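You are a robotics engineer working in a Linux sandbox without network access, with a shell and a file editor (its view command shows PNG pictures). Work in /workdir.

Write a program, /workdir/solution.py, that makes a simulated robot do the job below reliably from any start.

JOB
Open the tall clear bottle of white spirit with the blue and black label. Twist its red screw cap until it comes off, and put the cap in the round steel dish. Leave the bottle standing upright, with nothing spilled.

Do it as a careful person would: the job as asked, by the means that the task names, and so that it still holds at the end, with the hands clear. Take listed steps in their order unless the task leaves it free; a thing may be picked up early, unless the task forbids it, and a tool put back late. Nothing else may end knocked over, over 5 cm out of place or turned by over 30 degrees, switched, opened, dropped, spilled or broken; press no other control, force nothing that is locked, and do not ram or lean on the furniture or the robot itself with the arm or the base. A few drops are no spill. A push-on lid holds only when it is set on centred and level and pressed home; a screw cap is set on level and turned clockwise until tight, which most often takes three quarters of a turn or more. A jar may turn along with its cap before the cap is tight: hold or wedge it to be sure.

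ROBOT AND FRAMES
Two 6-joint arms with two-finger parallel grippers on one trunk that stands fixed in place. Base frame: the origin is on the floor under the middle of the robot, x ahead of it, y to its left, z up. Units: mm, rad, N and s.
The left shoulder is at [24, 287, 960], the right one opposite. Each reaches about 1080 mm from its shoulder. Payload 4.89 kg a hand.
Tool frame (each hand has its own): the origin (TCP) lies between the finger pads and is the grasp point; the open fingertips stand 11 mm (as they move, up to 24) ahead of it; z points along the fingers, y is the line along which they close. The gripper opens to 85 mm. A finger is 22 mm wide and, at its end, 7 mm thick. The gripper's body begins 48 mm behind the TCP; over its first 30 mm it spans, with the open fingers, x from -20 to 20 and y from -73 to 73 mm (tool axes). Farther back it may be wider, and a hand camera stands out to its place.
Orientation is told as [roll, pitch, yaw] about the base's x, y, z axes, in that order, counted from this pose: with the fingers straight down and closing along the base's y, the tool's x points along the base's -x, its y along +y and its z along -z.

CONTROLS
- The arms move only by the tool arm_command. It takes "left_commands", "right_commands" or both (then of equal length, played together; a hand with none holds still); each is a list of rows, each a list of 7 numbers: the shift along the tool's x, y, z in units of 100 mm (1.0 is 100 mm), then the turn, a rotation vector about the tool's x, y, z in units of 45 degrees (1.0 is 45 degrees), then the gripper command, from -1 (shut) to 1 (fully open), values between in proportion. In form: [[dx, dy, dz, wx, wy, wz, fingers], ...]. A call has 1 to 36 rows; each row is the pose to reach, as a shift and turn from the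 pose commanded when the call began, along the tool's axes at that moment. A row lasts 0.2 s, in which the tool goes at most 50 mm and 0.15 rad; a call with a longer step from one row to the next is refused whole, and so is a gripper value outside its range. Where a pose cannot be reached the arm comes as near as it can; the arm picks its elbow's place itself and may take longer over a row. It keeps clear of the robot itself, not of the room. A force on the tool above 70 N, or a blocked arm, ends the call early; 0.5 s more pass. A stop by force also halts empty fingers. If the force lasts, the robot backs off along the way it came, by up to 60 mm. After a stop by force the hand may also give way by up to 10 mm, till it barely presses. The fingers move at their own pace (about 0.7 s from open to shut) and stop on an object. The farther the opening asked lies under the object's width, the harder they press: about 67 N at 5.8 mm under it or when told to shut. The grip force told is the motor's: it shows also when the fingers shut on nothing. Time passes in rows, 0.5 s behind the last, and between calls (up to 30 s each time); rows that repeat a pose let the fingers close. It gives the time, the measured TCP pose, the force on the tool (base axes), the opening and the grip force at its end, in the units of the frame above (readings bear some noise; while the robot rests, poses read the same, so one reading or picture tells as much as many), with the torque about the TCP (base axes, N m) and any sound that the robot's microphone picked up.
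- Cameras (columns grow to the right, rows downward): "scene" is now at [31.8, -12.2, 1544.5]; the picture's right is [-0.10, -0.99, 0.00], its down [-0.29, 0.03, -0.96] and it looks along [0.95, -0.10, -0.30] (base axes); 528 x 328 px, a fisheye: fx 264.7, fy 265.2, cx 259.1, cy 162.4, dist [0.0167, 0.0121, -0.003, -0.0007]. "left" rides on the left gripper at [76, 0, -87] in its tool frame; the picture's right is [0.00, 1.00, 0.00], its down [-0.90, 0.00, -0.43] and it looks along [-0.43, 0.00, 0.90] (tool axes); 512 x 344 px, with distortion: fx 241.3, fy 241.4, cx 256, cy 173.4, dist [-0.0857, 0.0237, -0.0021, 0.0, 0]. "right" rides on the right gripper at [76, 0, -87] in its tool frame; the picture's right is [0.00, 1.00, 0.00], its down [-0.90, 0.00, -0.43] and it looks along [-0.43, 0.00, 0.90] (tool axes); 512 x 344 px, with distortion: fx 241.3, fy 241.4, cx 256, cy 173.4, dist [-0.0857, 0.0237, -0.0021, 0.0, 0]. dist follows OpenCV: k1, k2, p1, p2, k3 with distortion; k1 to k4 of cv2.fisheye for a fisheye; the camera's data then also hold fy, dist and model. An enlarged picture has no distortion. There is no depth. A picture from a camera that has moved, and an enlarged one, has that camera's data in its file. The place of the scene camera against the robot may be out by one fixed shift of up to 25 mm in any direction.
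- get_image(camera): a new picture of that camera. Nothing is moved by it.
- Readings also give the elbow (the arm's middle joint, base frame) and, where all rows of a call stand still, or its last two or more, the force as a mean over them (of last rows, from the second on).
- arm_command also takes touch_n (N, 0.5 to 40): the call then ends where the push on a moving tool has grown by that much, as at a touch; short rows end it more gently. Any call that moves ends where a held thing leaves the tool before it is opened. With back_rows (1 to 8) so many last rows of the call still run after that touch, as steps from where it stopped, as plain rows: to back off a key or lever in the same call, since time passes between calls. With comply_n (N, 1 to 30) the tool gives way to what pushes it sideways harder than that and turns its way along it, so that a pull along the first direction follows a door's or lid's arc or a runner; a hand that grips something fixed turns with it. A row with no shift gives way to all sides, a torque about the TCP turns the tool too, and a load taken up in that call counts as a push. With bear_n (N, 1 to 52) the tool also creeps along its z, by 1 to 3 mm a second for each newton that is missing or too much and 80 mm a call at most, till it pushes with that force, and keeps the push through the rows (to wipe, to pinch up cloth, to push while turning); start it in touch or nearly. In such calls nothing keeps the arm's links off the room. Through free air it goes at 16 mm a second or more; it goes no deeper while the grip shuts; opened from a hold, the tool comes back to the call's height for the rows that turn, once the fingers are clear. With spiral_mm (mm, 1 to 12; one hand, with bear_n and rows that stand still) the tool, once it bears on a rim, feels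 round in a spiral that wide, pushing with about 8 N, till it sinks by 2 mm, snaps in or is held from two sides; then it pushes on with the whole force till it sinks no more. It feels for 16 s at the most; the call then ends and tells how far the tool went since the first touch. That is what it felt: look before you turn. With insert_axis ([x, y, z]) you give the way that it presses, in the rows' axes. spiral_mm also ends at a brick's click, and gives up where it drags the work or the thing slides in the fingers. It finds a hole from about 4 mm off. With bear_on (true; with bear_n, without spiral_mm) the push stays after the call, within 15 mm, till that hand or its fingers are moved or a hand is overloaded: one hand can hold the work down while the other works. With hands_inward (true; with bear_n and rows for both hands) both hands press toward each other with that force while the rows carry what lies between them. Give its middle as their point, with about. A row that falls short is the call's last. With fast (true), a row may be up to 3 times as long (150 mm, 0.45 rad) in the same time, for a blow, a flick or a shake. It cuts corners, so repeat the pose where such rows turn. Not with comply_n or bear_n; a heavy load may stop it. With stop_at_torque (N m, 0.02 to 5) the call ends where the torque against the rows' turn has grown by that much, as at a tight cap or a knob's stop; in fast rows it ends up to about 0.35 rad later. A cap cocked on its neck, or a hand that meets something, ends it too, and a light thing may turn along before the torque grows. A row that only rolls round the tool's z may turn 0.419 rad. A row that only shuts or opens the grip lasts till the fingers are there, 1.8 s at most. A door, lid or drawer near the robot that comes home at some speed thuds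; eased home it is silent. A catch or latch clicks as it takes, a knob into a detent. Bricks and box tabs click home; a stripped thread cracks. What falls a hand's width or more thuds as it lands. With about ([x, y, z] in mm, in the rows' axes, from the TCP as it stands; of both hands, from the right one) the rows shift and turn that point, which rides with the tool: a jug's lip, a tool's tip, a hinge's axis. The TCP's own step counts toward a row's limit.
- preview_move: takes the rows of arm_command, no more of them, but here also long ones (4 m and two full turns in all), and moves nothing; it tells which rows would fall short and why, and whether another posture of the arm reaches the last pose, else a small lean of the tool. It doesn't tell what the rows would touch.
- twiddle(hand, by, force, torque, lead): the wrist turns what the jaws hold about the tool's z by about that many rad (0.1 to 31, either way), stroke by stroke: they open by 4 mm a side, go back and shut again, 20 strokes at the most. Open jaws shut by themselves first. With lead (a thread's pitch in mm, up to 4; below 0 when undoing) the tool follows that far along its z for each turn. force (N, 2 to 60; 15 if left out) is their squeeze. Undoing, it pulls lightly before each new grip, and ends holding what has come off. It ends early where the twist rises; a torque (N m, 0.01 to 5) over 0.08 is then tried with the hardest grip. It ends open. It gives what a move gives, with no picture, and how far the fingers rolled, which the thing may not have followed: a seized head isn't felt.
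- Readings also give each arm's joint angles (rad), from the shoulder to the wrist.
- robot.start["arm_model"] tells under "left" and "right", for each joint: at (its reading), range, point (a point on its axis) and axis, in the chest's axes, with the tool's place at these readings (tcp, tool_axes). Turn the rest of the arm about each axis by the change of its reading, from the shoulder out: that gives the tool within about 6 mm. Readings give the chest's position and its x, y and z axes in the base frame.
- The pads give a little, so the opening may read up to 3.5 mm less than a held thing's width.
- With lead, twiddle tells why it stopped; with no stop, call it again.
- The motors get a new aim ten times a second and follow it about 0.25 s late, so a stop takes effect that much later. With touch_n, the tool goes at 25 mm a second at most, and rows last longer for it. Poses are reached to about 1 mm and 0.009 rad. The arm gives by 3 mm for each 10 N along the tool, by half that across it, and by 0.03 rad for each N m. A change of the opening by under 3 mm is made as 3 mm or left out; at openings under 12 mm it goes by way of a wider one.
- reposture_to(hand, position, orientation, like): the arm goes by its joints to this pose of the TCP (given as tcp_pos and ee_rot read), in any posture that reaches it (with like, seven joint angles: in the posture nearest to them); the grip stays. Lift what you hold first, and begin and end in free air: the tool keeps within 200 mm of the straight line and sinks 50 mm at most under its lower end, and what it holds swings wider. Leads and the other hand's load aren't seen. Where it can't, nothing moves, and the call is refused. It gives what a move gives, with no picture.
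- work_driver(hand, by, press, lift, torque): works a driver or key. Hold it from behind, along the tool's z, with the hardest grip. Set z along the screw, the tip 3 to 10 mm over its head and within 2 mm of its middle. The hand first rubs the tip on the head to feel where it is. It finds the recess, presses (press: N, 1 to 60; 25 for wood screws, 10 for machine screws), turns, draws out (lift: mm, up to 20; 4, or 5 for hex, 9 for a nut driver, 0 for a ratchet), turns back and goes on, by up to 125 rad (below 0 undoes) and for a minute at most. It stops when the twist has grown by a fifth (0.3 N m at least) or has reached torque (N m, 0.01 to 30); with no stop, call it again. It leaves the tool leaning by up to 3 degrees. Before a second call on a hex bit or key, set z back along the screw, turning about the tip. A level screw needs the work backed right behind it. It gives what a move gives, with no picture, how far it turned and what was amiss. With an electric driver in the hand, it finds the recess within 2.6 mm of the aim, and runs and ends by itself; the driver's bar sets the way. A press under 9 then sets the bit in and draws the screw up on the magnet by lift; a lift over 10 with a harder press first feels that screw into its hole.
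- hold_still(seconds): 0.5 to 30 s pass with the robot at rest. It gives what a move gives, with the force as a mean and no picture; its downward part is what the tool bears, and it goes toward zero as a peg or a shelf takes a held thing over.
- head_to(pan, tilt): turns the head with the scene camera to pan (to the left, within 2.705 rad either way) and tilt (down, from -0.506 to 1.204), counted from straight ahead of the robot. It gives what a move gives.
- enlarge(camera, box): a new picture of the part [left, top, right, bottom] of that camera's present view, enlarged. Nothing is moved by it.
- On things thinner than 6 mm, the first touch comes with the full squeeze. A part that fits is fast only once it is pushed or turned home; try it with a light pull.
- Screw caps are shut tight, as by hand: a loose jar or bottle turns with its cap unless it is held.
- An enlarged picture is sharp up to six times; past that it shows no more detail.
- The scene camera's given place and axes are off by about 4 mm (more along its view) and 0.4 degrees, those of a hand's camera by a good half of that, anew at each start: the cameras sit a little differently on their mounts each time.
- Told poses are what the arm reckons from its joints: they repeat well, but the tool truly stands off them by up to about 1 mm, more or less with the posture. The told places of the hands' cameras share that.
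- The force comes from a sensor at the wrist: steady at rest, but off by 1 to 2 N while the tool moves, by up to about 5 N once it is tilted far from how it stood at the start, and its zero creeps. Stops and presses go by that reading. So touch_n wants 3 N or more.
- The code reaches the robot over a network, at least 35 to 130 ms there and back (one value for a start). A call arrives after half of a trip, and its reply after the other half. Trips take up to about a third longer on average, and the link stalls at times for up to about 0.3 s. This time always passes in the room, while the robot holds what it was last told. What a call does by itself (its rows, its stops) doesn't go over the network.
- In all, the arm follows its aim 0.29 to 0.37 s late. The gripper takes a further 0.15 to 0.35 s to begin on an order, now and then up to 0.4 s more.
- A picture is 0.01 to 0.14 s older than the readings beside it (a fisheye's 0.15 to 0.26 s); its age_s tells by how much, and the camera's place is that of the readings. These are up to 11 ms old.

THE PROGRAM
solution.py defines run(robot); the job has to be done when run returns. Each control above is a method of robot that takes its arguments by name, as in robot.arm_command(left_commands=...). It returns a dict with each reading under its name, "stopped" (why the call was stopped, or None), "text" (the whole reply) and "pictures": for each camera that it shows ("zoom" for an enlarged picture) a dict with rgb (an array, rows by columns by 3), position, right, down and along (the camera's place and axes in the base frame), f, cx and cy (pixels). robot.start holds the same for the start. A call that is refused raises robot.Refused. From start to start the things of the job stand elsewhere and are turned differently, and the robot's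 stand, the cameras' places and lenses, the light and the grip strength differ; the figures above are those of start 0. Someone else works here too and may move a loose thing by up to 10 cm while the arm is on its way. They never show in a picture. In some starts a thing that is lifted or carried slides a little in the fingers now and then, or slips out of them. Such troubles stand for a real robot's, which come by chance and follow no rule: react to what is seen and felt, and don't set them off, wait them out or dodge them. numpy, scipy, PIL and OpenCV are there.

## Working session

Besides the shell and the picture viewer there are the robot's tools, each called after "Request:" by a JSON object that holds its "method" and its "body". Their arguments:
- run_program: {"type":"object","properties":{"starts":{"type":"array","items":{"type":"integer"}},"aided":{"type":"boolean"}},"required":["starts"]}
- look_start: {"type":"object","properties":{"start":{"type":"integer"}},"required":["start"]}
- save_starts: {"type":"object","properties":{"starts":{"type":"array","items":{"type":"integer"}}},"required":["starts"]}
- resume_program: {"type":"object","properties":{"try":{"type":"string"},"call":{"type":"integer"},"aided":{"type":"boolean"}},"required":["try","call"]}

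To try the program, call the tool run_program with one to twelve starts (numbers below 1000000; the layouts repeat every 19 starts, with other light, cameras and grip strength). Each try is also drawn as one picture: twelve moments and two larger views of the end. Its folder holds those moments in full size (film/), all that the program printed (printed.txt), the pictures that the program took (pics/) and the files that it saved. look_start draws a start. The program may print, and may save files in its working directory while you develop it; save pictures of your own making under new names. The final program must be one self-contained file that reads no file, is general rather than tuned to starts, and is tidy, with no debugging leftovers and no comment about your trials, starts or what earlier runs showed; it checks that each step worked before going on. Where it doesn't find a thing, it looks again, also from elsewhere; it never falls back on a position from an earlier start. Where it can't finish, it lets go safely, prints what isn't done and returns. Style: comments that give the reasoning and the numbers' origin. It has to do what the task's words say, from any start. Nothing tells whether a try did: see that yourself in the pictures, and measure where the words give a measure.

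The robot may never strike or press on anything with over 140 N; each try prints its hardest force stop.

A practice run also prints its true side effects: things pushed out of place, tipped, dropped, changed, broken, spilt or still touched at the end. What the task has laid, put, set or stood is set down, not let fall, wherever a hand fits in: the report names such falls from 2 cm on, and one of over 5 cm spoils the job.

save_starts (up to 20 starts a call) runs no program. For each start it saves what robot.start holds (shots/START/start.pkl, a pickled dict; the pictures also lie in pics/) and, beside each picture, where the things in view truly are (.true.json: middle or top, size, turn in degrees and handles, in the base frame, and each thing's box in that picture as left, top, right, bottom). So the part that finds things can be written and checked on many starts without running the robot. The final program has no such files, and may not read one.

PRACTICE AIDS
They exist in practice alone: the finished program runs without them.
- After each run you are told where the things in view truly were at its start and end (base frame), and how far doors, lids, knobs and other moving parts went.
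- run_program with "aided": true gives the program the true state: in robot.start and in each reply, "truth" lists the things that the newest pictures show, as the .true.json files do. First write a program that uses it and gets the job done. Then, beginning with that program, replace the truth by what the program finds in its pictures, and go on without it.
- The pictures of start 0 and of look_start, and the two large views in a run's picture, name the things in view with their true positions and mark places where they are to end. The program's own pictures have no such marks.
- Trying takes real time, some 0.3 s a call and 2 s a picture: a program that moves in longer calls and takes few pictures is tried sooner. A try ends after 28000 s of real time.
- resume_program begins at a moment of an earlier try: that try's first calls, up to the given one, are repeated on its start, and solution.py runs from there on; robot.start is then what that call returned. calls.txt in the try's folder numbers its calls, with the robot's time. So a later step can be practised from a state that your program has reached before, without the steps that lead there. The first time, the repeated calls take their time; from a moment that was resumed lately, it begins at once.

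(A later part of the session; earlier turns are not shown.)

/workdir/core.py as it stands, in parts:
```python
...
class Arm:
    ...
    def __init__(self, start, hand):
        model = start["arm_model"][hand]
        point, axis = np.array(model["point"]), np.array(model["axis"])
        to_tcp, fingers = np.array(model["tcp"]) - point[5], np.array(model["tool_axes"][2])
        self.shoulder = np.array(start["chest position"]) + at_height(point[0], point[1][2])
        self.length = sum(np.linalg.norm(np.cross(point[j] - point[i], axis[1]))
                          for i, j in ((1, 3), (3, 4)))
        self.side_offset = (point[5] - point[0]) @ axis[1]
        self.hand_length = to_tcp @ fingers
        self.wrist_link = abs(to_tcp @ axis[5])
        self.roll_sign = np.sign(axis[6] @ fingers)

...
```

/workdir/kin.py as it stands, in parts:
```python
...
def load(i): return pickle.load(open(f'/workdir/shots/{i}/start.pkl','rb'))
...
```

Request:
{"method": "run_program", "body": {"starts": [200,201,202,203,204,205,206,207,208,209]}}

```text
start 200: the program ran to its end; ended at 125 s after 94 calls; force stops 0; side effects: none; picture: runs/026_start200/film.png
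truly, at the start (base frame, mm): white spirit bottle middle [822.0, 148.0, 921.0], turned -83.0 degrees; steel parts dish middle [800.0, -54.0, 821.0], turned -100.0 degrees
truly, at the end (base frame, mm): white spirit bottle middle [824.0, 147.0, 921.0], turned -84.0 degrees; steel parts dish middle [800.0, -54.0, 821.0], turned -100.0 degrees
truly, parts that move: spare bar clamp screw handle turns from -432 (shut) to 4032 (open) degrees: 0 at the start, 0 to 0 on the way, 0 at the end; spare bar clamp jaw slides from 30 (shut) to 325 (open) mm: 60 at the start, 60 to 60 on the way, 60 at the end; spare bar clamp clutch lever turns from 0 (shut) to 14 (open) degrees: -0 at the start, -0 to -0 on the way, -0 at the end; spare bar clamp pad slides from -3 (shut) to 28 (open) mm: 0 at the start, 0 to 0 on the way, 0 at the end; bar clamp screw handle turns from -432 (shut) to 4032 (open) degrees: 0 at the start, 0 to 0 on the way, 0 at the end
Done: the cap is in the dish, and the open bottle stands in its place.

start 201: the program ran to its end; ended at 109 s after 85 calls; force stops 0; side effects: none; picture: runs/026_start201/film.png
truly, at the start (base frame, mm): white spirit bottle middle [725.0, 42.0, 921.0], turned -16.0 degrees; steel parts dish middle [813.0, -270.0, 821.0], turned 123.0 degrees; lid middle [725.0, 42.0, 1035.0], turned -16.0 degrees
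truly, at the end (base frame, mm): white spirit bottle middle [725.0, 42.0, 921.0], turned -15.0 degrees; steel parts dish middle [813.0, -270.0, 821.0], turned 123.0 degrees
truly, parts that move: spare bar clamp pad slides from -3 (shut) to 28 (open) mm: 0 at the start, 0 to 0 on the way, 0 at the end; spare bar clamp screw handle turns from -432 (shut) to 4032 (open) degrees: 0 at the start, 0 to 0 on the way, 0 at the end; spare bar clamp clutch lever turns from 0 (shut) to 14 (open) degrees: -0 at the start, -0 to -0 on the way, -0 at the end; spare bar clamp jaw slides from 30 (shut) to 325 (open) mm: 60 at the start, 60 to 60 on the way, 60 at the end; bar clamp screw handle turns from -432 (shut) to 4032 (open) degrees: 0 at the start, 0 to 0 on the way, 0 at the end; bar clamp pad slides from -3 (shut) to 28 (open) mm: 0 at the start, 0 to 0 on the way, 0 at the end; bar clamp clutch lever turns from 0 (shut) to 14 (open) degrees: -0 at the start, -0 to -0 on the way, -0 at the end; bar clamp jaw slides from 30 (shut) to 325 (open) mm: 122.5 at the start, 122.5 to 122.5 on the way, 122.5 at the end
Done: the cap is in the dish, and the open bottle stands in its place.

start 202: the program ran to its end; ended at 147 s after 126 calls; force stops 0; side effects: none; picture: runs/026_start202/film.png
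truly, at the start (base frame, mm): white spirit bottle middle [905.0, -140.0, 921.0], turned -28.0 degrees; steel parts dish middle [889.0, -462.0, 821.0], turned 18.0 degrees
truly, at the end (base frame, mm): white spirit bottle middle [905.0, -140.0, 921.0], turned -23.0 degrees; steel parts dish middle [889.0, -462.0, 821.0], turned 18.0 degrees
truly, parts that move: spare bar clamp jaw slides from 30 (shut) to 325 (open) mm: 60 at the start, 60 to 60 on the way, 60 at the end; spare bar clamp clutch lever turns from 0 (shut) to 14 (open) degrees: -0 at the start, -0 to -0 on the way, -0 at the end; spare bar clamp screw handle turns from -432 (shut) to 4032 (open) degrees: 0 at the start, 0 to 0 on the way, 0 at the end; bar clamp screw handle turns from -432 (shut) to 4032 (open) degrees: 0 at the start, 0 to 0 on the way, 0 at the end; bar clamp clutch lever turns from 0 (shut) to 14 (open) degrees: -0 at the start, -0 to -0 on the way, -0 at the end; bar clamp pad slides from -3 (shut) to 28 (open) mm: 0 at the start, 0 to 0 on the way, 0 at the end; bar clamp jaw slides from 30 (shut) to 325 (open) mm: 122.5 at the start, 122.5 to 122.5 on the way, 122.5 at the end; caliper zero button slides from 0 (shut) to 1 (open) mm: -0 at the start, -0 to -0 on the way, -0 at the end
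Done: the cap is in the dish, and the open bottle stands in its place.

start 203: the program ran to its end; ended at 180 s after 145 calls; force stops 0; side effects: none; picture: runs/026_start203/film.png
truly, at the start (base frame, mm): white spirit bottle middle [1019.0, -23.0, 921.0], turned 96.0 degrees; steel parts dish middle [863.0, -239.0, 821.0], turned 61.0 degrees
truly, at the end (base frame, mm): white spirit bottle middle [1021.0, -23.0, 921.0], turned 96.0 degrees; steel parts dish middle [863.0, -239.0, 821.0], turned 61.0 degrees
truly, parts that move: spare bar clamp jaw slides from 30 (shut) to 325 (open) mm: 60 at the start, 60 to 60 on the way, 60 at the end; spare bar clamp clutch lever turns from 0 (shut) to 14 (open) degrees: -0 at the start, -0 to -0 on the way, -0 at the end; bar clamp screw handle turns from -432 (shut) to 4032 (open) degrees: 0 at the start, 0 to 0 on the way, 0 at the end; bar clamp clutch lever turns from 0 (shut) to 14 (open) degrees: -0 at the start, -0 to -0 on the way, -0 at the end; bar clamp jaw slides from 30 (shut) to 325 (open) mm: 122.5 at the start, 122.5 to 122.5 on the way, 122.5 at the end; spare bar clamp screw handle turns from -432 (shut) to 4032 (open) degrees: 0 at the start, 0 to 0 on the way, 0 at the end; caliper slider slides from 0 (shut) to 150 (open) mm: 0 at the start, 0 to 0 on the way, 0 at the end; caliper power button slides from 0 (shut) to 1 (open) mm: -0 at the start, -0 to -0 on the way, -0 at the end
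Done: the cap is in the dish, and the open bottle stands in its place.

start 204: the program ran to its end; ended at 154 s after 131 calls; force stops 0; side effects: none; picture: runs/026_start204/film.png
truly, at the start (base frame, mm): white spirit bottle middle [801.0, 149.0, 921.0], turned -33.0 degrees; steel parts dish middle [854.0, -325.0, 821.0], turned -123.0 degrees; lid middle [801.0, 149.0, 1035.0], turned -33.0 degrees
truly, at the end (base frame, mm): white spirit bottle middle [801.0, 147.0, 921.0], turned -35.0 degrees; steel parts dish middle [854.0, -325.0, 821.0], turned -123.0 degrees
truly, parts that move: spare bar clamp pad slides from -3 (shut) to 28 (open) mm: 0 at the start, 0 to 0 on the way, 0 at the end; spare bar clamp screw handle turns from -432 (shut) to 4032 (open) degrees: 0 at the start, 0 to 0 on the way, 0 at the end; spare bar clamp clutch lever turns from 0 (shut) to 14 (open) degrees: -0 at the start, -0 to -0 on the way, -0 at the end; spare bar clamp jaw slides from 30 (shut) to 325 (open) mm: 60 at the start, 60 to 60 on the way, 60 at the end; bar clamp screw handle turns from -432 (shut) to 4032 (open) degrees: 0 at the start, 0 to 0 on the way, 0 at the end; bar clamp jaw slides from 30 (shut) to 325 (open) mm: 122.5 at the start, 122.5 to 122.5 on the way, 122.5 at the end
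Done: the cap is in the dish, and the open bottle stands in its place.

start 205: the program ran to its end; ended at 230 s after 210 calls; force stops 0; side effects: none; picture: runs/026_start205/film.png
truly, at the start (base frame, mm): white spirit bottle middle [1013.0, -83.0, 921.0], turned -101.0 degrees; steel parts dish middle [804.0, -108.0, 821.0], turned 170.0 degrees
truly, at the end (base frame, mm): white spirit bottle middle [1015.0, -82.0, 921.0], turned -110.0 degrees; steel parts dish middle [804.0, -108.0, 821.0], turned 170.0 degrees
truly, parts that move: spare bar clamp jaw slides from 30 (shut) to 325 (open) mm: 60 at the start, 60 to 60 on the way, 60 at the end; spare bar clamp clutch lever turns from 0 (shut) to 14 (open) degrees: -0 at the start, -0 to -0 on the way, -0 at the end; bar clamp screw handle turns from -432 (shut) to 4032 (open) degrees: 0 at the start, 0 to 0 on the way, 0 at the end; bar clamp pad slides from -3 (shut) to 28 (open) mm: 0 at the start, 0 to 0 on the way, 0 at the end; bar clamp clutch lever turns from 0 (shut) to 14 (open) degrees: -0 at the start, -0 to -0 on the way, -0 at the end; bar clamp jaw slides from 30 (shut) to 325 (open) mm: 122.5 at the start, 122.5 to 122.5 on the way, 122.5 at the end; spare bar clamp screw handle turns from -432 (shut) to 4032 (open) degrees: 0 at the start, 0 to 0 on the way, 0 at the end; caliper slider slides from 0 (shut) to 150 (open) mm: 0 at the start, 0 to 0 on the way, 0 at the end
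Done: the cap is in the dish, and the open bottle stands in its place.

start 206: the program ran to its end; ended at 117 s after 94 calls; force stops 0; side effects: none; picture: runs/026_start206/film.png
truly, at the start (base frame, mm): white spirit bottle middle [813.0, -68.0, 921.0], turned -164.0 degrees; steel parts dish middle [831.0, -328.0, 821.0], turned -118.0 degrees
truly, at the end (base frame, mm): white spirit bottle middle [814.0, -68.0, 921.0], turned -165.0 degrees; steel parts dish middle [831.0, -328.0, 821.0], turned -118.0 degrees
truly, parts that move: spare bar clamp screw handle turns from -432 (shut) to 4032 (open) degrees: 0 at the start, 0 to 0 on the way, 0 at the end; spare bar clamp clutch lever turns from 0 (shut) to 14 (open) degrees: -0 at the start, -0 to -0 on the way, -0 at the end; spare bar clamp jaw slides from 30 (shut) to 325 (open) mm: 60 at the start, 60 to 60 on the way, 60 at the end; bar clamp screw handle turns from -432 (shut) to 4032 (open) degrees: 0 at the start, 0 to 0 on the way, 0 at the end; spare bar clamp pad slides from -3 (shut) to 28 (open) mm: 0 at the start, 0 to 0 on the way, 0 at the end; bar clamp clutch lever turns from 0 (shut) to 14 (open) degrees: -0 at the start, -0 to -0 on the way, -0 at the end; bar clamp jaw slides from 30 (shut) to 325 (open) mm: 122.5 at the start, 122.5 to 122.5 on the way, 122.5 at the end
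Done: the cap is in the dish, and the open bottle stands in its place.

start 207: the program ran to its end; ended at 164 s after 138 calls; force stops 0; side effects: none; picture: runs/026_start207/film.png
truly, at the start (base frame, mm): white spirit bottle middle [980.0, 82.0, 921.0], turned 1.0 degrees; steel parts dish middle [853.0, -387.0, 821.0], turned 86.0 degrees
truly, at the end (base frame, mm): white spirit bottle middle [978.0, 82.0, 921.0], turned 0.0 degrees; steel parts dish middle [853.0, -387.0, 821.0], turned 86.0 degrees
truly, parts that move: spare bar clamp pad slides from -3 (shut) to 28 (open) mm: 0 at the start, 0 to 0 on the way, 0 at the end; spare bar clamp screw handle turns from -432 (shut) to 4032 (open) degrees: 0 at the start, 0 to 0 on the way, 0 at the end; spare bar clamp clutch lever turns from 0 (shut) to 14 (open) degrees: -0 at the start, -0 to -0 on the way, -0 at the end; spare bar clamp jaw slides from 30 (shut) to 325 (open) mm: 60 at the start, 60 to 60 on the way, 60 at the end; bar clamp screw handle turns from -432 (shut) to 4032 (open) degrees: 0 at the start, 0 to 0 on the way, 0 at the end; caliper power button slides from 0 (shut) to 1 (open) mm: -0 at the start, -0 to -0 on the way, -0 at the end; caliper zero button slides from 0 (shut) to 1 (open) mm: -0 at the start, -0 to -0 on the way, -0 at the end; caliper slider slides from 0 (shut) to 150 (open) mm: 0 at the start, 0 to 0 on the way, 0 at the end
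Done: the cap is in the dish, and the open bottle stands in its place.

start 208: the program ran to its end; ended at 166 s after 131 calls; force stops 0; side effects: none; picture: runs/026_start208/film.png
truly, at the start (base frame, mm): white spirit bottle middle [914.0, -47.0, 921.0], turned 75.0 degrees; steel parts dish middle [868.0, -375.0, 821.0], turned 166.0 degrees
truly, at the end (base frame, mm): white spirit bottle middle [917.0, -50.0, 921.0], turned 76.0 degrees; steel parts dish middle [868.0, -375.0, 821.0], turned 166.0 degrees
truly, parts that move: spare bar clamp pad slides from -3 (shut) to 28 (open) mm: 0 at the start, 0 to 0 on the way, 0 at the end; spare bar clamp clutch lever turns from 0 (shut) to 14 (open) degrees: -0 at the start, -0 to -0 on the way, -0 at the end; spare bar clamp jaw slides from 30 (shut) to 325 (open) mm: 60 at the start, 60 to 60 on the way, 60 at the end; spare bar clamp screw handle turns from -432 (shut) to 4032 (open) degrees: 0 at the start, 0 to 0 on the way, 0 at the end; bar clamp screw handle turns from -432 (shut) to 4032 (open) degrees: 0 at the start, 0 to 0 on the way, 0 at the end; bar clamp clutch lever turns from 0 (shut) to 14 (open) degrees: -0 at the start, -0 to -0 on the way, -0 at the end; bar clamp pad slides from -3 (shut) to 28 (open) mm: 0 at the start, 0 to 0 on the way, 0 at the end; bar clamp jaw slides from 30 (shut) to 325 (open) mm: 122.5 at the start, 122.5 to 122.5 on the way, 122.5 at the end
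Done: the cap is in the dish, and the open bottle stands in its place.

start 209: the program ran to its end; ended at 119 s after 94 calls; force stops 0; side effects: none; picture: runs/026_start209/film.png
truly, at the start (base frame, mm): white spirit bottle middle [766.0, -44.0, 921.0], turned 141.0 degrees; steel parts dish middle [825.0, -230.0, 821.0], turned 71.0 degrees; lid middle [766.0, -44.0, 1035.0], turned 141.0 degrees
truly, at the end (base frame, mm): white spirit bottle middle [767.0, -44.0, 921.0], turned 141.0 degrees; steel parts dish middle [825.0, -230.0, 821.0], turned 71.0 degrees
truly, parts that move: spare bar clamp pad slides from -3 (shut) to 28 (open) mm: 0 at the start, 0 to 0 on the way, 0 at the end; spare bar clamp jaw slides from 30 (shut) to 325 (open) mm: 60 at the start, 60 to 60 on the way, 60 at the end; bar clamp screw handle turns from -432 (shut) to 4032 (open) degrees: 0 at the start, 0 to 0 on the way, 0 at the end; spare bar clamp clutch lever turns from 0 (shut) to 14 (open) degrees: -0 at the start, -0 to -0 on the way, -0 at the end; bar clamp pad slides from -3 (shut) to 28 (open) mm: 0 at the start, 0 to 0 on the way, 0 at the end; bar clamp clutch lever turns from 0 (shut) to 14 (open) degrees: -0 at the start, -0 to -0 on the way, -0 at the end; bar clamp jaw slides from 30 (shut) to 325 (open) mm: 122.5 at the start, 122.5 to 122.5 on the way, 122.5 at the end
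Done: the cap is in the dish, and the open bottle stands in its place.
```

View /workdir/runs/026_start205/film.png

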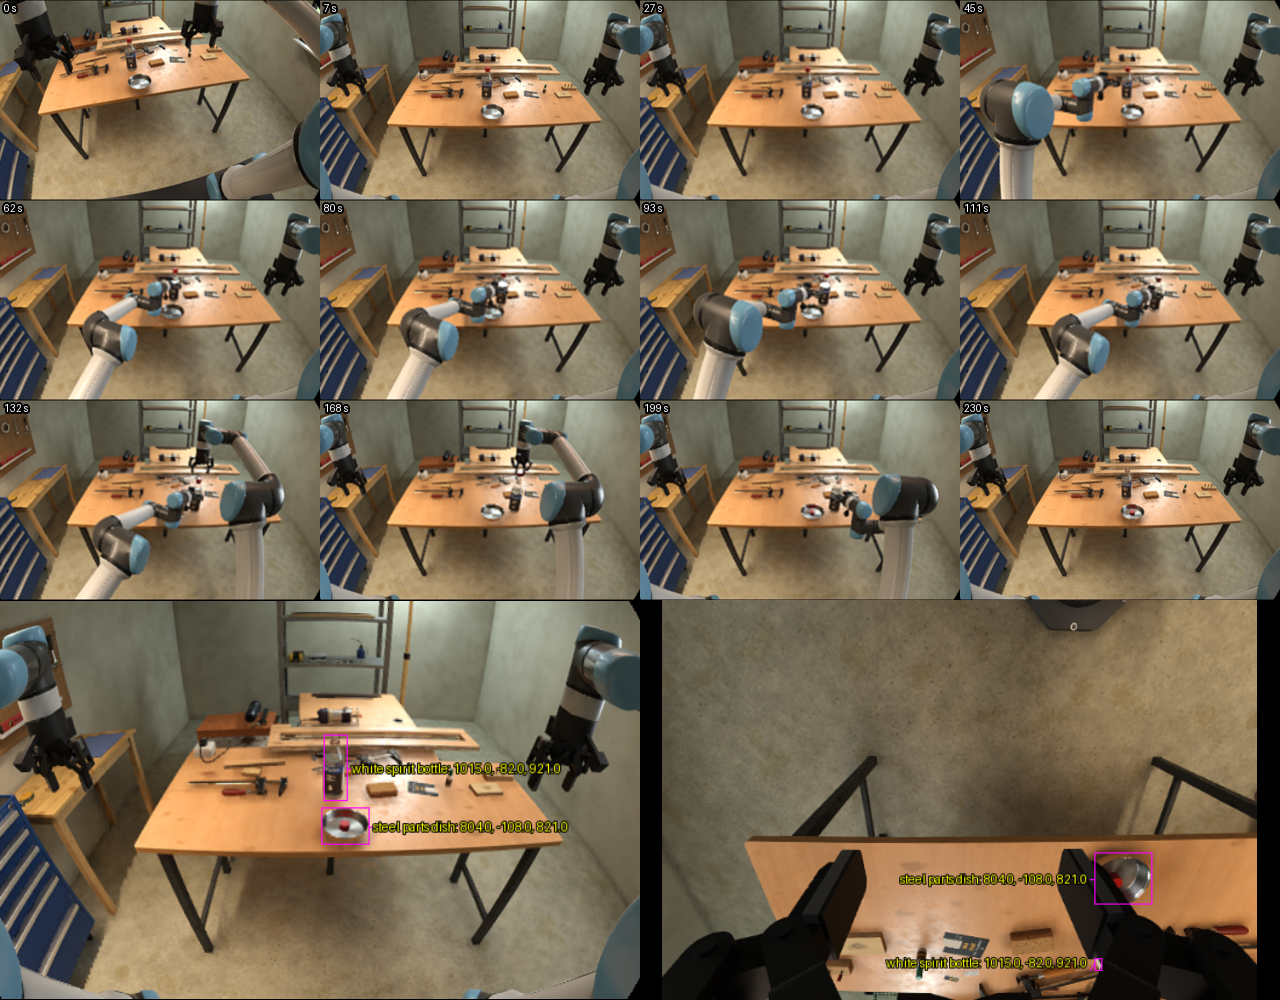

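```bash
cd /workdir; ls runs/026_start205 runs/026_start205/film; ls runs/026_start205/pics | tail -8; tail -30 runs/026_start205/calls.txt | cut -c1-200; python3 -c "
from PIL import Image; print(Image.open('runs/026_start205/film.png').size)"
```

```text
runs/026_start205:
calls.txt
film
film.png
pics
printed.txt
solution.py

runs/026_start205/film:
00_0s.png
01_7s.png
02_27s.png
03_45s.png
04_62s.png
05_80s.png
06_93s.png
07_111s.png
08_132s.png
09_168s.png
10_199s.png
11_230s.png
229_zoom.json
229_zoom.png
230_zoom.json
230_zoom.png
237_zoom.json
237_zoom.png
238_zoom.json
238_zoom.png
181 193.8 s enlarge
182 194.9 s arm_command
183 194.9 s enlarge
184 196.1 s arm_command
185 196.1 s enlarge
186 198.8 s arm_command
187 198.9 s enlarge
188 201.2 s arm_command
189 201.3 s enlarge
190 203.2 s arm_command
191 204.6 s arm_command
192 204.6 s enlarge
193 204.7 s enlarge
194 208.2 s arm_command
195 208.2 s enlarge
196 208.4 s enlarge
197 211.5 s arm_command
198 211.6 s enlarge
199 211.7 s enlarge
200 215.0 s arm_command
201 215.1 s enlarge
202 215.2 s enlarge
203 217.9 s arm_command
204 220.2 s arm_command
205 221.6 s arm_command
206 223.7 s arm_command
207 226.0 s arm_command
208 226.1 s enlarge
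209 226.2 s enlarge
210 229.9 s arm_command
(1280, 1000)
```

```bash
cd /workdir; cat > ends.py <<'E'
import sys,glob,json,numpy as np,cv2,os,re
import core
rows=[]
for d in sorted(sum([glob.glob('runs/%s_start*'%r) for r in sys.argv[1:]],[]),key=lambda d:(d[5:8],int(d.split('start')[1]))):
    js=sorted(glob.glob(d+'/pics/*_zoom.json'),key=lambda f:int(os.path.basename(f).split('_')[0]))
    hand=[f for f in js if json.load(open(f))['position'][2]<1450]
    down=[f for f in hand if json.load(open(f))['along'][2]<-0.6]
    a=cv2.imread(sorted(glob.glob(d+'/film/*'))[-1]); h,w=a.shape[:2]
    a=cv2.resize(a[int(h*.27):int(h*.66),int(w*.33):int(w*.80)],(380,200),interpolation=cv2.INTER_CUBIC)
    b=cv2.resize(cv2.imread(down[-1][:-4]+'png'),(130,130)) if down else np.zeros((130,130,3),np.uint8)
    last=[f for f in js if f not in hand][-1]
    c=cv2.imread(last[:-4]+'png'); H,W=c.shape[:2]; c=cv2.resize(c[int(H*.35):int(H*.65),int(W*.22):int(W*.78)],(130,70),interpolation=cv2.INTER_AREA)
    t=np.hstack([a,np.vstack([b,c])]); cv2.putText(t,d.split('start')[1],(3,16),0,.6,(0,255,255),2)
    rows.append(t)
while len(rows)%3: rows.append(np.zeros_like(rows[0]))
cv2.imwrite('m.png',np.vstack([np.hstack(rows[i:i+3]) for i in range(0,len(rows),3)]))
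E
python3 ends.py 026; for d in runs/026_*; do echo $d $(grep -c twiddle $d/calls.txt); done
```

```text
runs/026_start200 1
runs/026_start201 1
runs/026_start202 1
runs/026_start203 1
runs/026_start204 1
runs/026_start205 1
runs/026_start206 1
runs/026_start207 1
runs/026_start208 1
runs/026_start209 1
```

View /workdir/m.png

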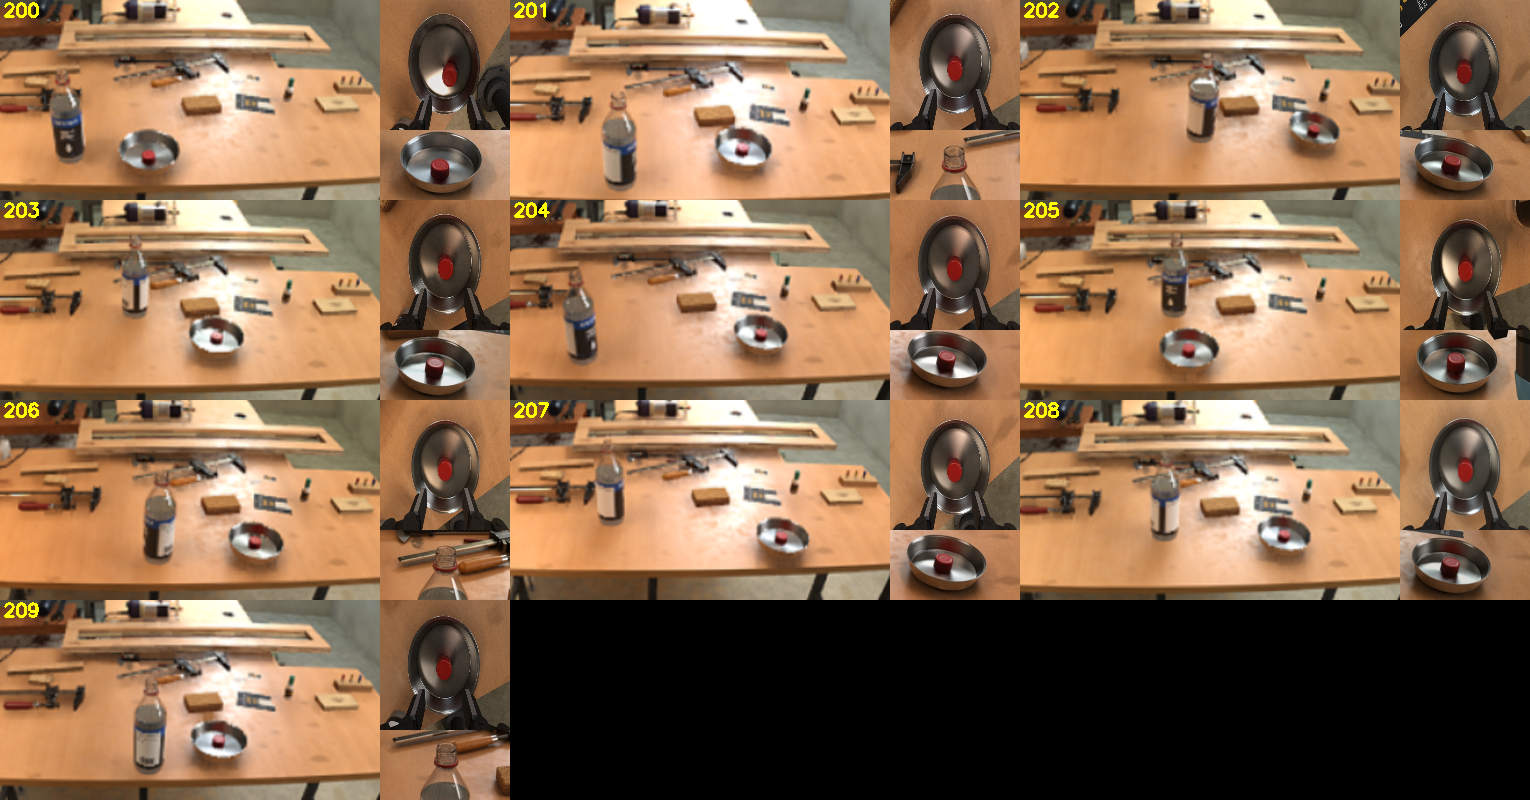

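```bash
cd /workdir; cat sm.py; cat core.py dev.py > solution.py; rm -f log.txt
```

```text
import sys,glob,re,numpy as np
def nums(s): return [float(x) for x in re.findall(r'-?\d+\.?\d*',s)]
for d in sorted(glob.glob(f'runs/{sys.argv[1]}_start*'),key=lambda d:int(d.split('start')[1])):
    L=[re.sub(' +',' ',l).replace('[ ','[').replace(' ]',']').strip() for l in open(d+'/log.txt')]
    o=[]; de=[]
    for l in L:
        m=re.match(r'#(\d+) (\w+)\((.*?)\) -> (\S+)',l)
        if not m: continue
        n,f,a,r=m.groups(); e=re.search(r'err (\[.*?\])',l); e=e.group(1) if e else ''
        if f=='calibrate': o.append(f'cal{a[0]}{"" if r=="True" else "!"}{e}')
        if f=='take_bottle':
            t=re.search(r'tool\) (\[.*?\])',l); o.append('take'+a[0]+(('(%.0f)'%nums(t.group(1))[2] if t else '') if r=='True' else f'!#{n}'))
        if f=='carry_bottle': o.append('carry')
        if f=='leans_in_hand' and r=='True': o.append(f'LEAN#{n}')
        if f=='see_dish' and e: de.append(np.linalg.norm(nums(e)))
        if f=='see_bottle' and r=='False': o.append(f'blind#{n}')
        if f=='open_bottle': o.append('OPEN')
        if f=='put_cap': o.append(f'PUT={r[0]}'+(l[l.index(' lid'):] if ' lid' in l else ''))
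        if f in('search_cap','pick_up_cap','let_go','JUMP'): o.append(f'{f}{a[:9] if f=="JUMP" else ""}={r}#{n}')
    print(d[5:],' '.join(o),'| dish err %.0f'%max(de,default=0))
```

Request:
{"method": "run_program", "body": {"starts": [210,211,212,213,214,215,216,217,218,1203,2205,3212]}}

```text
start 210: the program ran to its end; ended at 185 s after 168 calls; force stops 0; side effects: none; picture: runs/027_start210/film.png
truly, at the start (base frame, mm): white spirit bottle middle [848.0, 130.0, 921.0], turned -97.0 degrees; steel parts dish middle [823.0, -143.0, 821.0], turned -150.0 degrees
truly, at the end (base frame, mm): white spirit bottle middle [854.0, 127.0, 921.0], turned -95.0 degrees; steel parts dish middle [823.0, -143.0, 821.0], turned -150.0 degrees
truly, parts that move: spare bar clamp screw handle turns from -432 (shut) to 4032 (open) degrees: 0 at the start, 0 to 0 on the way, 0 at the end; spare bar clamp clutch lever turns from 0 (shut) to 14 (open) degrees: -0 at the start, -0 to -0 on the way, -0 at the end; spare bar clamp jaw slides from 30 (shut) to 325 (open) mm: 60 at the start, 60 to 60 on the way, 60 at the end; bar clamp screw handle turns from -432 (shut) to 4032 (open) degrees: 0 at the start, 0 to 0 on the way, 0 at the end; spare bar clamp pad slides from -3 (shut) to 28 (open) mm: 0 at the start, 0 to 0 on the way, 0 at the end; bar clamp jaw slides from 30 (shut) to 325 (open) mm: 122.5 at the start, 122.5 to 122.5 on the way, 122.5 at the end
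Done: the cap is in the dish, and the open bottle stands in its place.

start 211: the program ran to its end; ended at 147 s after 129 calls; force stops 0; side effects: none; picture: runs/027_start211/film.png
truly, at the start (base frame, mm): white spirit bottle middle [920.0, 48.0, 921.0], turned 71.0 degrees; steel parts dish middle [865.0, -221.0, 821.0], turned 180.0 degrees
truly, at the end (base frame, mm): white spirit bottle middle [920.0, 47.0, 921.0], turned 75.0 degrees; steel parts dish middle [865.0, -221.0, 821.0], turned -180.0 degrees
truly, parts that move: spare bar clamp screw handle turns from -432 (shut) to 4032 (open) degrees: 0 at the start, 0 to 0 on the way, 0 at the end; spare bar clamp pad slides from -3 (shut) to 28 (open) mm: 0 at the start, 0 to 0 on the way, 0 at the end; spare bar clamp clutch lever turns from 0 (shut) to 14 (open) degrees: -0 at the start, -0 to -0 on the way, -0 at the end; spare bar clamp jaw slides from 30 (shut) to 325 (open) mm: 60 at the start, 60 to 60 on the way, 60 at the end; bar clamp screw handle turns from -432 (shut) to 4032 (open) degrees: 0 at the start, 0 to 0 on the way, 0 at the end; caliper power button slides from 0 (shut) to 1 (open) mm: -0 at the start, -0 to -0 on the way, -0 at the end; caliper zero button slides from 0 (shut) to 1 (open) mm: -0 at the start, -0 to -0 on the way, -0 at the end; caliper slider slides from 0 (shut) to 150 (open) mm: 0 at the start, 0 to 0 on the way, 0 at the end
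Done: the cap is in the dish, and the open bottle stands in its place.

start 212: the program ran to its end; ended at 158 s after 131 calls; force stops 0; side effects: none; picture: runs/027_start212/film.png
truly, at the start (base frame, mm): white spirit bottle middle [858.0, 132.0, 921.0], turned 172.0 degrees; steel parts dish middle [794.0, -482.0, 821.0], turned 78.0 degrees
truly, at the end (base frame, mm): white spirit bottle middle [859.0, 132.0, 921.0], turned 174.0 degrees; steel parts dish middle [794.0, -482.0, 821.0], turned 78.0 degrees
truly, parts that move: spare bar clamp screw handle turns from -432 (shut) to 4032 (open) degrees: 0 at the start, 0 to 0 on the way, 0 at the end; spare bar clamp pad slides from -3 (shut) to 28 (open) mm: 0 at the start, 0 to 0 on the way, 0 at the end; spare bar clamp clutch lever turns from 0 (shut) to 14 (open) degrees: -0 at the start, -0 to -0 on the way, -0 at the end; spare bar clamp jaw slides from 30 (shut) to 325 (open) mm: 60 at the start, 60 to 60 on the way, 60 at the end; bar clamp screw handle turns from -432 (shut) to 4032 (open) degrees: 0 at the start, 0 to 0 on the way, 0 at the end
Done: the cap is in the dish, and the open bottle stands in its place.

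start 213: the program ran to its end; ended at 177 s after 151 calls; force stops 0; side effects: none; picture: runs/027_start213/film.png
truly, at the start (base frame, mm): white spirit bottle middle [909.0, -102.0, 921.0], turned -167.0 degrees; steel parts dish middle [748.0, 32.0, 821.0], turned 21.0 degrees
truly, at the end (base frame, mm): white spirit bottle middle [910.0, -102.0, 921.0], turned -171.0 degrees; steel parts dish middle [748.0, 32.0, 821.0], turned 21.0 degrees
truly, parts that move: spare bar clamp pad slides from -3 (shut) to 28 (open) mm: 0 at the start, 0 to 0 on the way, 0 at the end; spare bar clamp jaw slides from 30 (shut) to 325 (open) mm: 60 at the start, 60 to 60 on the way, 60 at the end; spare bar clamp clutch lever turns from 0 (shut) to 14 (open) degrees: -0 at the start, -0 to -0 on the way, -0 at the end; spare bar clamp screw handle turns from -432 (shut) to 4032 (open) degrees: 0 at the start, 0 to 0 on the way, 0 at the end; bar clamp screw handle turns from -432 (shut) to 4032 (open) degrees: 0 at the start, 0 to 0 on the way, 0 at the end; bar clamp clutch lever turns from 0 (shut) to 14 (open) degrees: -0 at the start, -0 to -0 on the way, -0 at the end; bar clamp jaw slides from 30 (shut) to 325 (open) mm: 122.5 at the start, 122.5 to 122.5 on the way, 122.5 at the end; bar clamp pad slides from -3 (shut) to 28 (open) mm: 0 at the start, 0 to 0 on the way, 0 at the end
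Done: the cap is in the dish, and the open bottle stands in its place.

start 214: the program ran to its end; ended at 188 s after 163 calls; force stops 0; side effects: none; picture: runs/027_start214/film.png
truly, at the start (base frame, mm): white spirit bottle middle [998.0, -101.0, 921.0], turned -91.0 degrees; steel parts dish middle [810.0, -184.0, 821.0], turned 117.0 degrees
truly, at the end (base frame, mm): white spirit bottle middle [1000.0, -103.0, 921.0], turned -92.0 degrees; steel parts dish middle [810.0, -184.0, 821.0], turned 117.0 degrees
truly, parts that move: bar clamp screw handle turns from -432 (shut) to 4032 (open) degrees: 0 at the start, 0 to 0 on the way, 0 at the end; bar clamp pad slides from -3 (shut) to 28 (open) mm: 0 at the start, 0 to 0 on the way, 0 at the end; spare bar clamp jaw slides from 30 (shut) to 325 (open) mm: 60 at the start, 60 to 60 on the way, 60 at the end; spare bar clamp clutch lever turns from 0 (shut) to 14 (open) degrees: -0 at the start, -0 to -0 on the way, -0 at the end; spare bar clamp screw handle turns from -432 (shut) to 4032 (open) degrees: 0 at the start, 0 to 0 on the way, 0 at the end; bar clamp jaw slides from 30 (shut) to 325 (open) mm: 122.5 at the start, 122.5 to 122.5 on the way, 122.5 at the end; bar clamp clutch lever turns from 0 (shut) to 14 (open) degrees: -0 at the start, -0 to -0 on the way, -0 at the end; caliper power button slides from 0 (shut) to 1 (open) mm: -0 at the start, -0 to -0 on the way, -0 at the end
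Done: the cap is in the dish, and the open bottle stands in its place.

start 215: the program ran to its end; ended at 194 s after 180 calls; force stops 0; side effects: none; picture: runs/027_start215/film.png
truly, at the start (base frame, mm): white spirit bottle middle [961.0, 75.0, 921.0], turned -5.0 degrees; steel parts dish middle [815.0, -131.0, 821.0], turned -139.0 degrees
truly, at the end (base frame, mm): white spirit bottle middle [966.0, 74.0, 921.0], turned -6.0 degrees; steel parts dish middle [815.0, -131.0, 821.0], turned -139.0 degrees
truly, parts that move: spare bar clamp pad slides from -3 (shut) to 28 (open) mm: 0 at the start, 0 to 0 on the way, 0 at the end; spare bar clamp screw handle turns from -432 (shut) to 4032 (open) degrees: 0 at the start, 0 to 0 on the way, 0 at the end; spare bar clamp clutch lever turns from 0 (shut) to 14 (open) degrees: -0 at the start, -0 to -0 on the way, -0 at the end; spare bar clamp jaw slides from 30 (shut) to 325 (open) mm: 60 at the start, 60 to 60 on the way, 60 at the end; bar clamp screw handle turns from -432 (shut) to 4032 (open) degrees: 0 at the start, 0 to 0 on the way, 0 at the end; bar clamp clutch lever turns from 0 (shut) to 14 (open) degrees: -0 at the start, -0 to -0 on the way, -0 at the end; caliper power button slides from 0 (shut) to 1 (open) mm: -0 at the start, -0 to -0 on the way, -0 at the end; caliper zero button slides from 0 (shut) to 1 (open) mm: -0 at the start, -0 to -0 on the way, -0 at the end
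Done: the cap is in the dish, and the open bottle stands in its place.

start 216: the program ran to its end; ended at 144 s after 118 calls; force stops 0; side effects: none; picture: runs/027_start216/film.png
truly, at the start (base frame, mm): white spirit bottle middle [808.0, 15.0, 921.0], turned 3.0 degrees; steel parts dish middle [826.0, -364.0, 821.0], turned 98.0 degrees; lid middle [808.0, 15.0, 1035.0], turned 3.0 degrees
truly, at the end (base frame, mm): white spirit bottle middle [808.0, 15.0, 921.0], turned 3.0 degrees; steel parts dish middle [826.0, -364.0, 821.0], turned 98.0 degrees
truly, parts that move: spare bar clamp pad slides from -3 (shut) to 28 (open) mm: 0 at the start, 0 to 0 on the way, 0 at the end; spare bar clamp screw handle turns from -432 (shut) to 4032 (open) degrees: 0 at the start, 0 to 0 on the way, 0 at the end; spare bar clamp clutch lever turns from 0 (shut) to 14 (open) degrees: -0 at the start, -0 to -0 on the way, -0 at the end; spare bar clamp jaw slides from 30 (shut) to 325 (open) mm: 60 at the start, 60 to 60 on the way, 60 at the end; bar clamp screw handle turns from -432 (shut) to 4032 (open) degrees: 0 at the start, 0 to 0 on the way, 0 at the end; bar clamp pad slides from -3 (shut) to 28 (open) mm: 0 at the start, 0 to 0 on the way, 0 at the end
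Done: the cap is in the dish, and the open bottle stands in its place.

start 217: the program ran to its end; ended at 156 s after 134 calls; force stops 0; side effects: none; picture: runs/027_start217/film.png
truly, at the start (base frame, mm): white spirit bottle middle [885.0, 79.0, 921.0], turned 33.0 degrees; steel parts dish middle [884.0, -386.0, 821.0], turned 53.0 degrees; lid middle [885.0, 79.0, 1035.0], turned 33.0 degrees
truly, at the end (base frame, mm): white spirit bottle middle [887.0, 78.0, 921.0], turned 32.0 degrees; steel parts dish middle [884.0, -386.0, 821.0], turned 53.0 degrees
truly, parts that move: spare bar clamp screw handle turns from -432 (shut) to 4032 (open) degrees: 0 at the start, 0 to 0 on the way, 0 at the end; spare bar clamp pad slides from -3 (shut) to 28 (open) mm: 0 at the start, 0 to 0 on the way, 0 at the end; spare bar clamp clutch lever turns from 0 (shut) to 14 (open) degrees: -0 at the start, -0 to -0 on the way, -0 at the end; spare bar clamp jaw slides from 30 (shut) to 325 (open) mm: 60 at the start, 60 to 60 on the way, 60 at the end; bar clamp screw handle turns from -432 (shut) to 4032 (open) degrees: 0 at the start, 0 to 0 on the way, 0 at the end; bar clamp jaw slides from 30 (shut) to 325 (open) mm: 122.5 at the start, 122.5 to 122.5 on the way, 122.5 at the end
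Done: the cap is in the dish, and the open bottle stands in its place.

start 218: the program ran to its end; ended at 155 s after 131 calls; force stops 0; side effects: none; picture: runs/027_start218/film.png
truly, at the start (base frame, mm): white spirit bottle middle [831.0, 148.0, 921.0], turned -3.0 degrees; steel parts dish middle [848.0, -228.0, 821.0], turned -148.0 degrees; lid middle [831.0, 148.0, 1035.0], turned -3.0 degrees
truly, at the end (base frame, mm): white spirit bottle middle [830.0, 148.0, 921.0], turned -4.0 degrees; steel parts dish middle [848.0, -228.0, 821.0], turned -148.0 degrees
truly, parts that move: spare bar clamp screw handle turns from -432 (shut) to 4032 (open) degrees: 0 at the start, 0 to 0 on the way, 0 at the end; spare bar clamp clutch lever turns from 0 (shut) to 14 (open) degrees: -0 at the start, -0 to -0 on the way, -0 at the end; spare bar clamp jaw slides from 30 (shut) to 325 (open) mm: 60 at the start, 60 to 60 on the way, 60 at the end; bar clamp screw handle turns from -432 (shut) to 4032 (open) degrees: 0 at the start, 0 to 0 on the way, 0 at the end; spare bar clamp pad slides from -3 (shut) to 28 (open) mm: 0 at the start, 0 to 0 on the way, 0 at the end; bar clamp jaw slides from 30 (shut) to 325 (open) mm: 122.5 at the start, 122.5 to 122.5 on the way, 122.5 at the end
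Done: the cap is in the dish, and the open bottle stands in its place.

start 1203: the program ran to its end; ended at 153 s after 129 calls; force stops 0; side effects: none; picture: runs/027_start1203/film.png
truly, at the start (base frame, mm): white spirit bottle middle [961.0, 75.0, 921.0], turned -5.0 degrees; steel parts dish middle [815.0, -131.0, 821.0], turned -139.0 degrees
truly, at the end (base frame, mm): white spirit bottle middle [960.0, 75.0, 921.0], turned -5.0 degrees; steel parts dish middle [815.0, -131.0, 821.0], turned -139.0 degrees
truly, parts that move: spare bar clamp pad slides from -3 (shut) to 28 (open) mm: 0 at the start, 0 to 0 on the way, 0 at the end; spare bar clamp screw handle turns from -432 (shut) to 4032 (open) degrees: 0 at the start, 0 to 0 on the way, 0 at the end; spare bar clamp clutch lever turns from 0 (shut) to 14 (open) degrees: -0 at the start, -0 to -0 on the way, -0 at the end; spare bar clamp jaw slides from 30 (shut) to 325 (open) mm: 60 at the start, 60 to 60 on the way, 60 at the end; bar clamp screw handle turns from -432 (shut) to 4032 (open) degrees: 0 at the start, 0 to 0 on the way, 0 at the end; bar clamp clutch lever turns from 0 (shut) to 14 (open) degrees: -0 at the start, -0 to -0 on the way, -0 at the end; caliper power button slides from 0 (shut) to 1 (open) mm: -0 at the start, -0 to -0 on the way, -0 at the end; caliper zero button slides from 0 (shut) to 1 (open) mm: -0 at the start, -0 to -0 on the way, -0 at the end
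Done: the cap is in the dish, and the open bottle stands in its place.

start 2205: the program ran to its end; ended at 150 s after 129 calls; force stops 0; side effects: none; picture: runs/027_start2205/film.png
truly, at the start (base frame, mm): white spirit bottle middle [848.0, 130.0, 921.0], turned -97.0 degrees; steel parts dish middle [823.0, -143.0, 821.0], turned -150.0 degrees; lid middle [848.0, 130.0, 1035.0], turned -97.0 degrees
truly, at the end (base frame, mm): white spirit bottle middle [849.0, 129.0, 921.0], turned -96.0 degrees; steel parts dish middle [823.0, -143.0, 821.0], turned -150.0 degrees
truly, parts that move: spare bar clamp screw handle turns from -432 (shut) to 4032 (open) degrees: 0 at the start, 0 to 0 on the way, 0 at the end; spare bar clamp clutch lever turns from 0 (shut) to 14 (open) degrees: -0 at the start, -0 to -0 on the way, -0 at the end; spare bar clamp jaw slides from 30 (shut) to 325 (open) mm: 60 at the start, 60 to 60 on the way, 60 at the end; bar clamp screw handle turns from -432 (shut) to 4032 (open) degrees: 0 at the start, 0 to 0 on the way, 0 at the end; spare bar clamp pad slides from -3 (shut) to 28 (open) mm: 0 at the start, 0 to 0 on the way, 0 at the end; bar clamp jaw slides from 30 (shut) to 325 (open) mm: 122.5 at the start, 122.5 to 122.5 on the way, 122.5 at the end
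Done: the cap is in the dish, and the open bottle stands in its place.

start 3212: the program ran to its end; ended at 263 s after 232 calls; force stops 0; side effects: none; picture: runs/027_start3212/film.png
truly, at the start (base frame, mm): white spirit bottle middle [848.0, 130.0, 921.0], turned -97.0 degrees; steel parts dish middle [823.0, -143.0, 821.0], turned -150.0 degrees; lid middle [848.0, 130.0, 1035.0], turned -97.0 degrees
truly, at the end (base frame, mm): white spirit bottle middle [849.0, 130.0, 921.0], turned -95.0 degrees; steel parts dish middle [823.0, -143.0, 821.0], turned -150.0 degrees
truly, parts that move: spare bar clamp screw handle turns from -432 (shut) to 4032 (open) degrees: 0 at the start, 0 to 0 on the way, 0 at the end; spare bar clamp clutch lever turns from 0 (shut) to 14 (open) degrees: -0 at the start, -0 to -0 on the way, -0 at the end; spare bar clamp jaw slides from 30 (shut) to 325 (open) mm: 60 at the start, 60 to 60 on the way, 60 at the end; spare bar clamp pad slides from -3 (shut) to 28 (open) mm: 0 at the start, 0 to 0 on the way, 0 at the end; bar clamp screw handle turns from -432 (shut) to 4032 (open) degrees: 0 at the start, 0 to 0 on the way, 0 at the end; bar clamp jaw slides from 30 (shut) to 325 (open) mm: 122.5 at the start, 122.5 to 122.5 on the way, 122.5 at the end
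Done: the cap is in the dish, and the open bottle stands in its place.
```

```bash
cd /workdir; python3 sm.py 027 | cut -c1-260; python3 ends.py 027; grep -h "leaves\|left the\|slip\|thud\|sound" runs/027_*/log.txt | sed 's/  */ /g' | cut -c1-220 | head -20
```

```text
027_start210 call takel carry takel calr OPEN PUT=T LEAN#115 carry takel carry takel carry | dish err 0
027_start211 call takel carry takel calr OPEN PUT=T carry | dish err 0
027_start212 call takel carry takel calr OPEN PUT=T carry | dish err 0
027_start213 calr call takel carry takel calr OPEN PUT=T taker carry | dish err 0
027_start214 calr call takel carry takel calr OPEN PUT=T LEAN#126 carry takel carry | dish err 0
027_start215 call takel carry takel LEAN#75 carry takel carry takel calr OPEN PUT=T carry | dish err 0
027_start216 call takel carry takel calr OPEN PUT=T carry | dish err 0
027_start217 call takel carry takel calr OPEN PUT=T carry | dish err 0
027_start218 call takel carry takel calr OPEN PUT=T carry | dish err 0
027_start1203 call takel carry takel calr OPEN PUT=T carry | dish err 0
027_start2205 call takel carry takel calr OPEN PUT=T carry | dish err 0
027_start3212 call takel carry takel carry takel LEAN#100 carry takel carry takel calr OPEN PUT=T carry takel carry takel carry | dish err 0
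```

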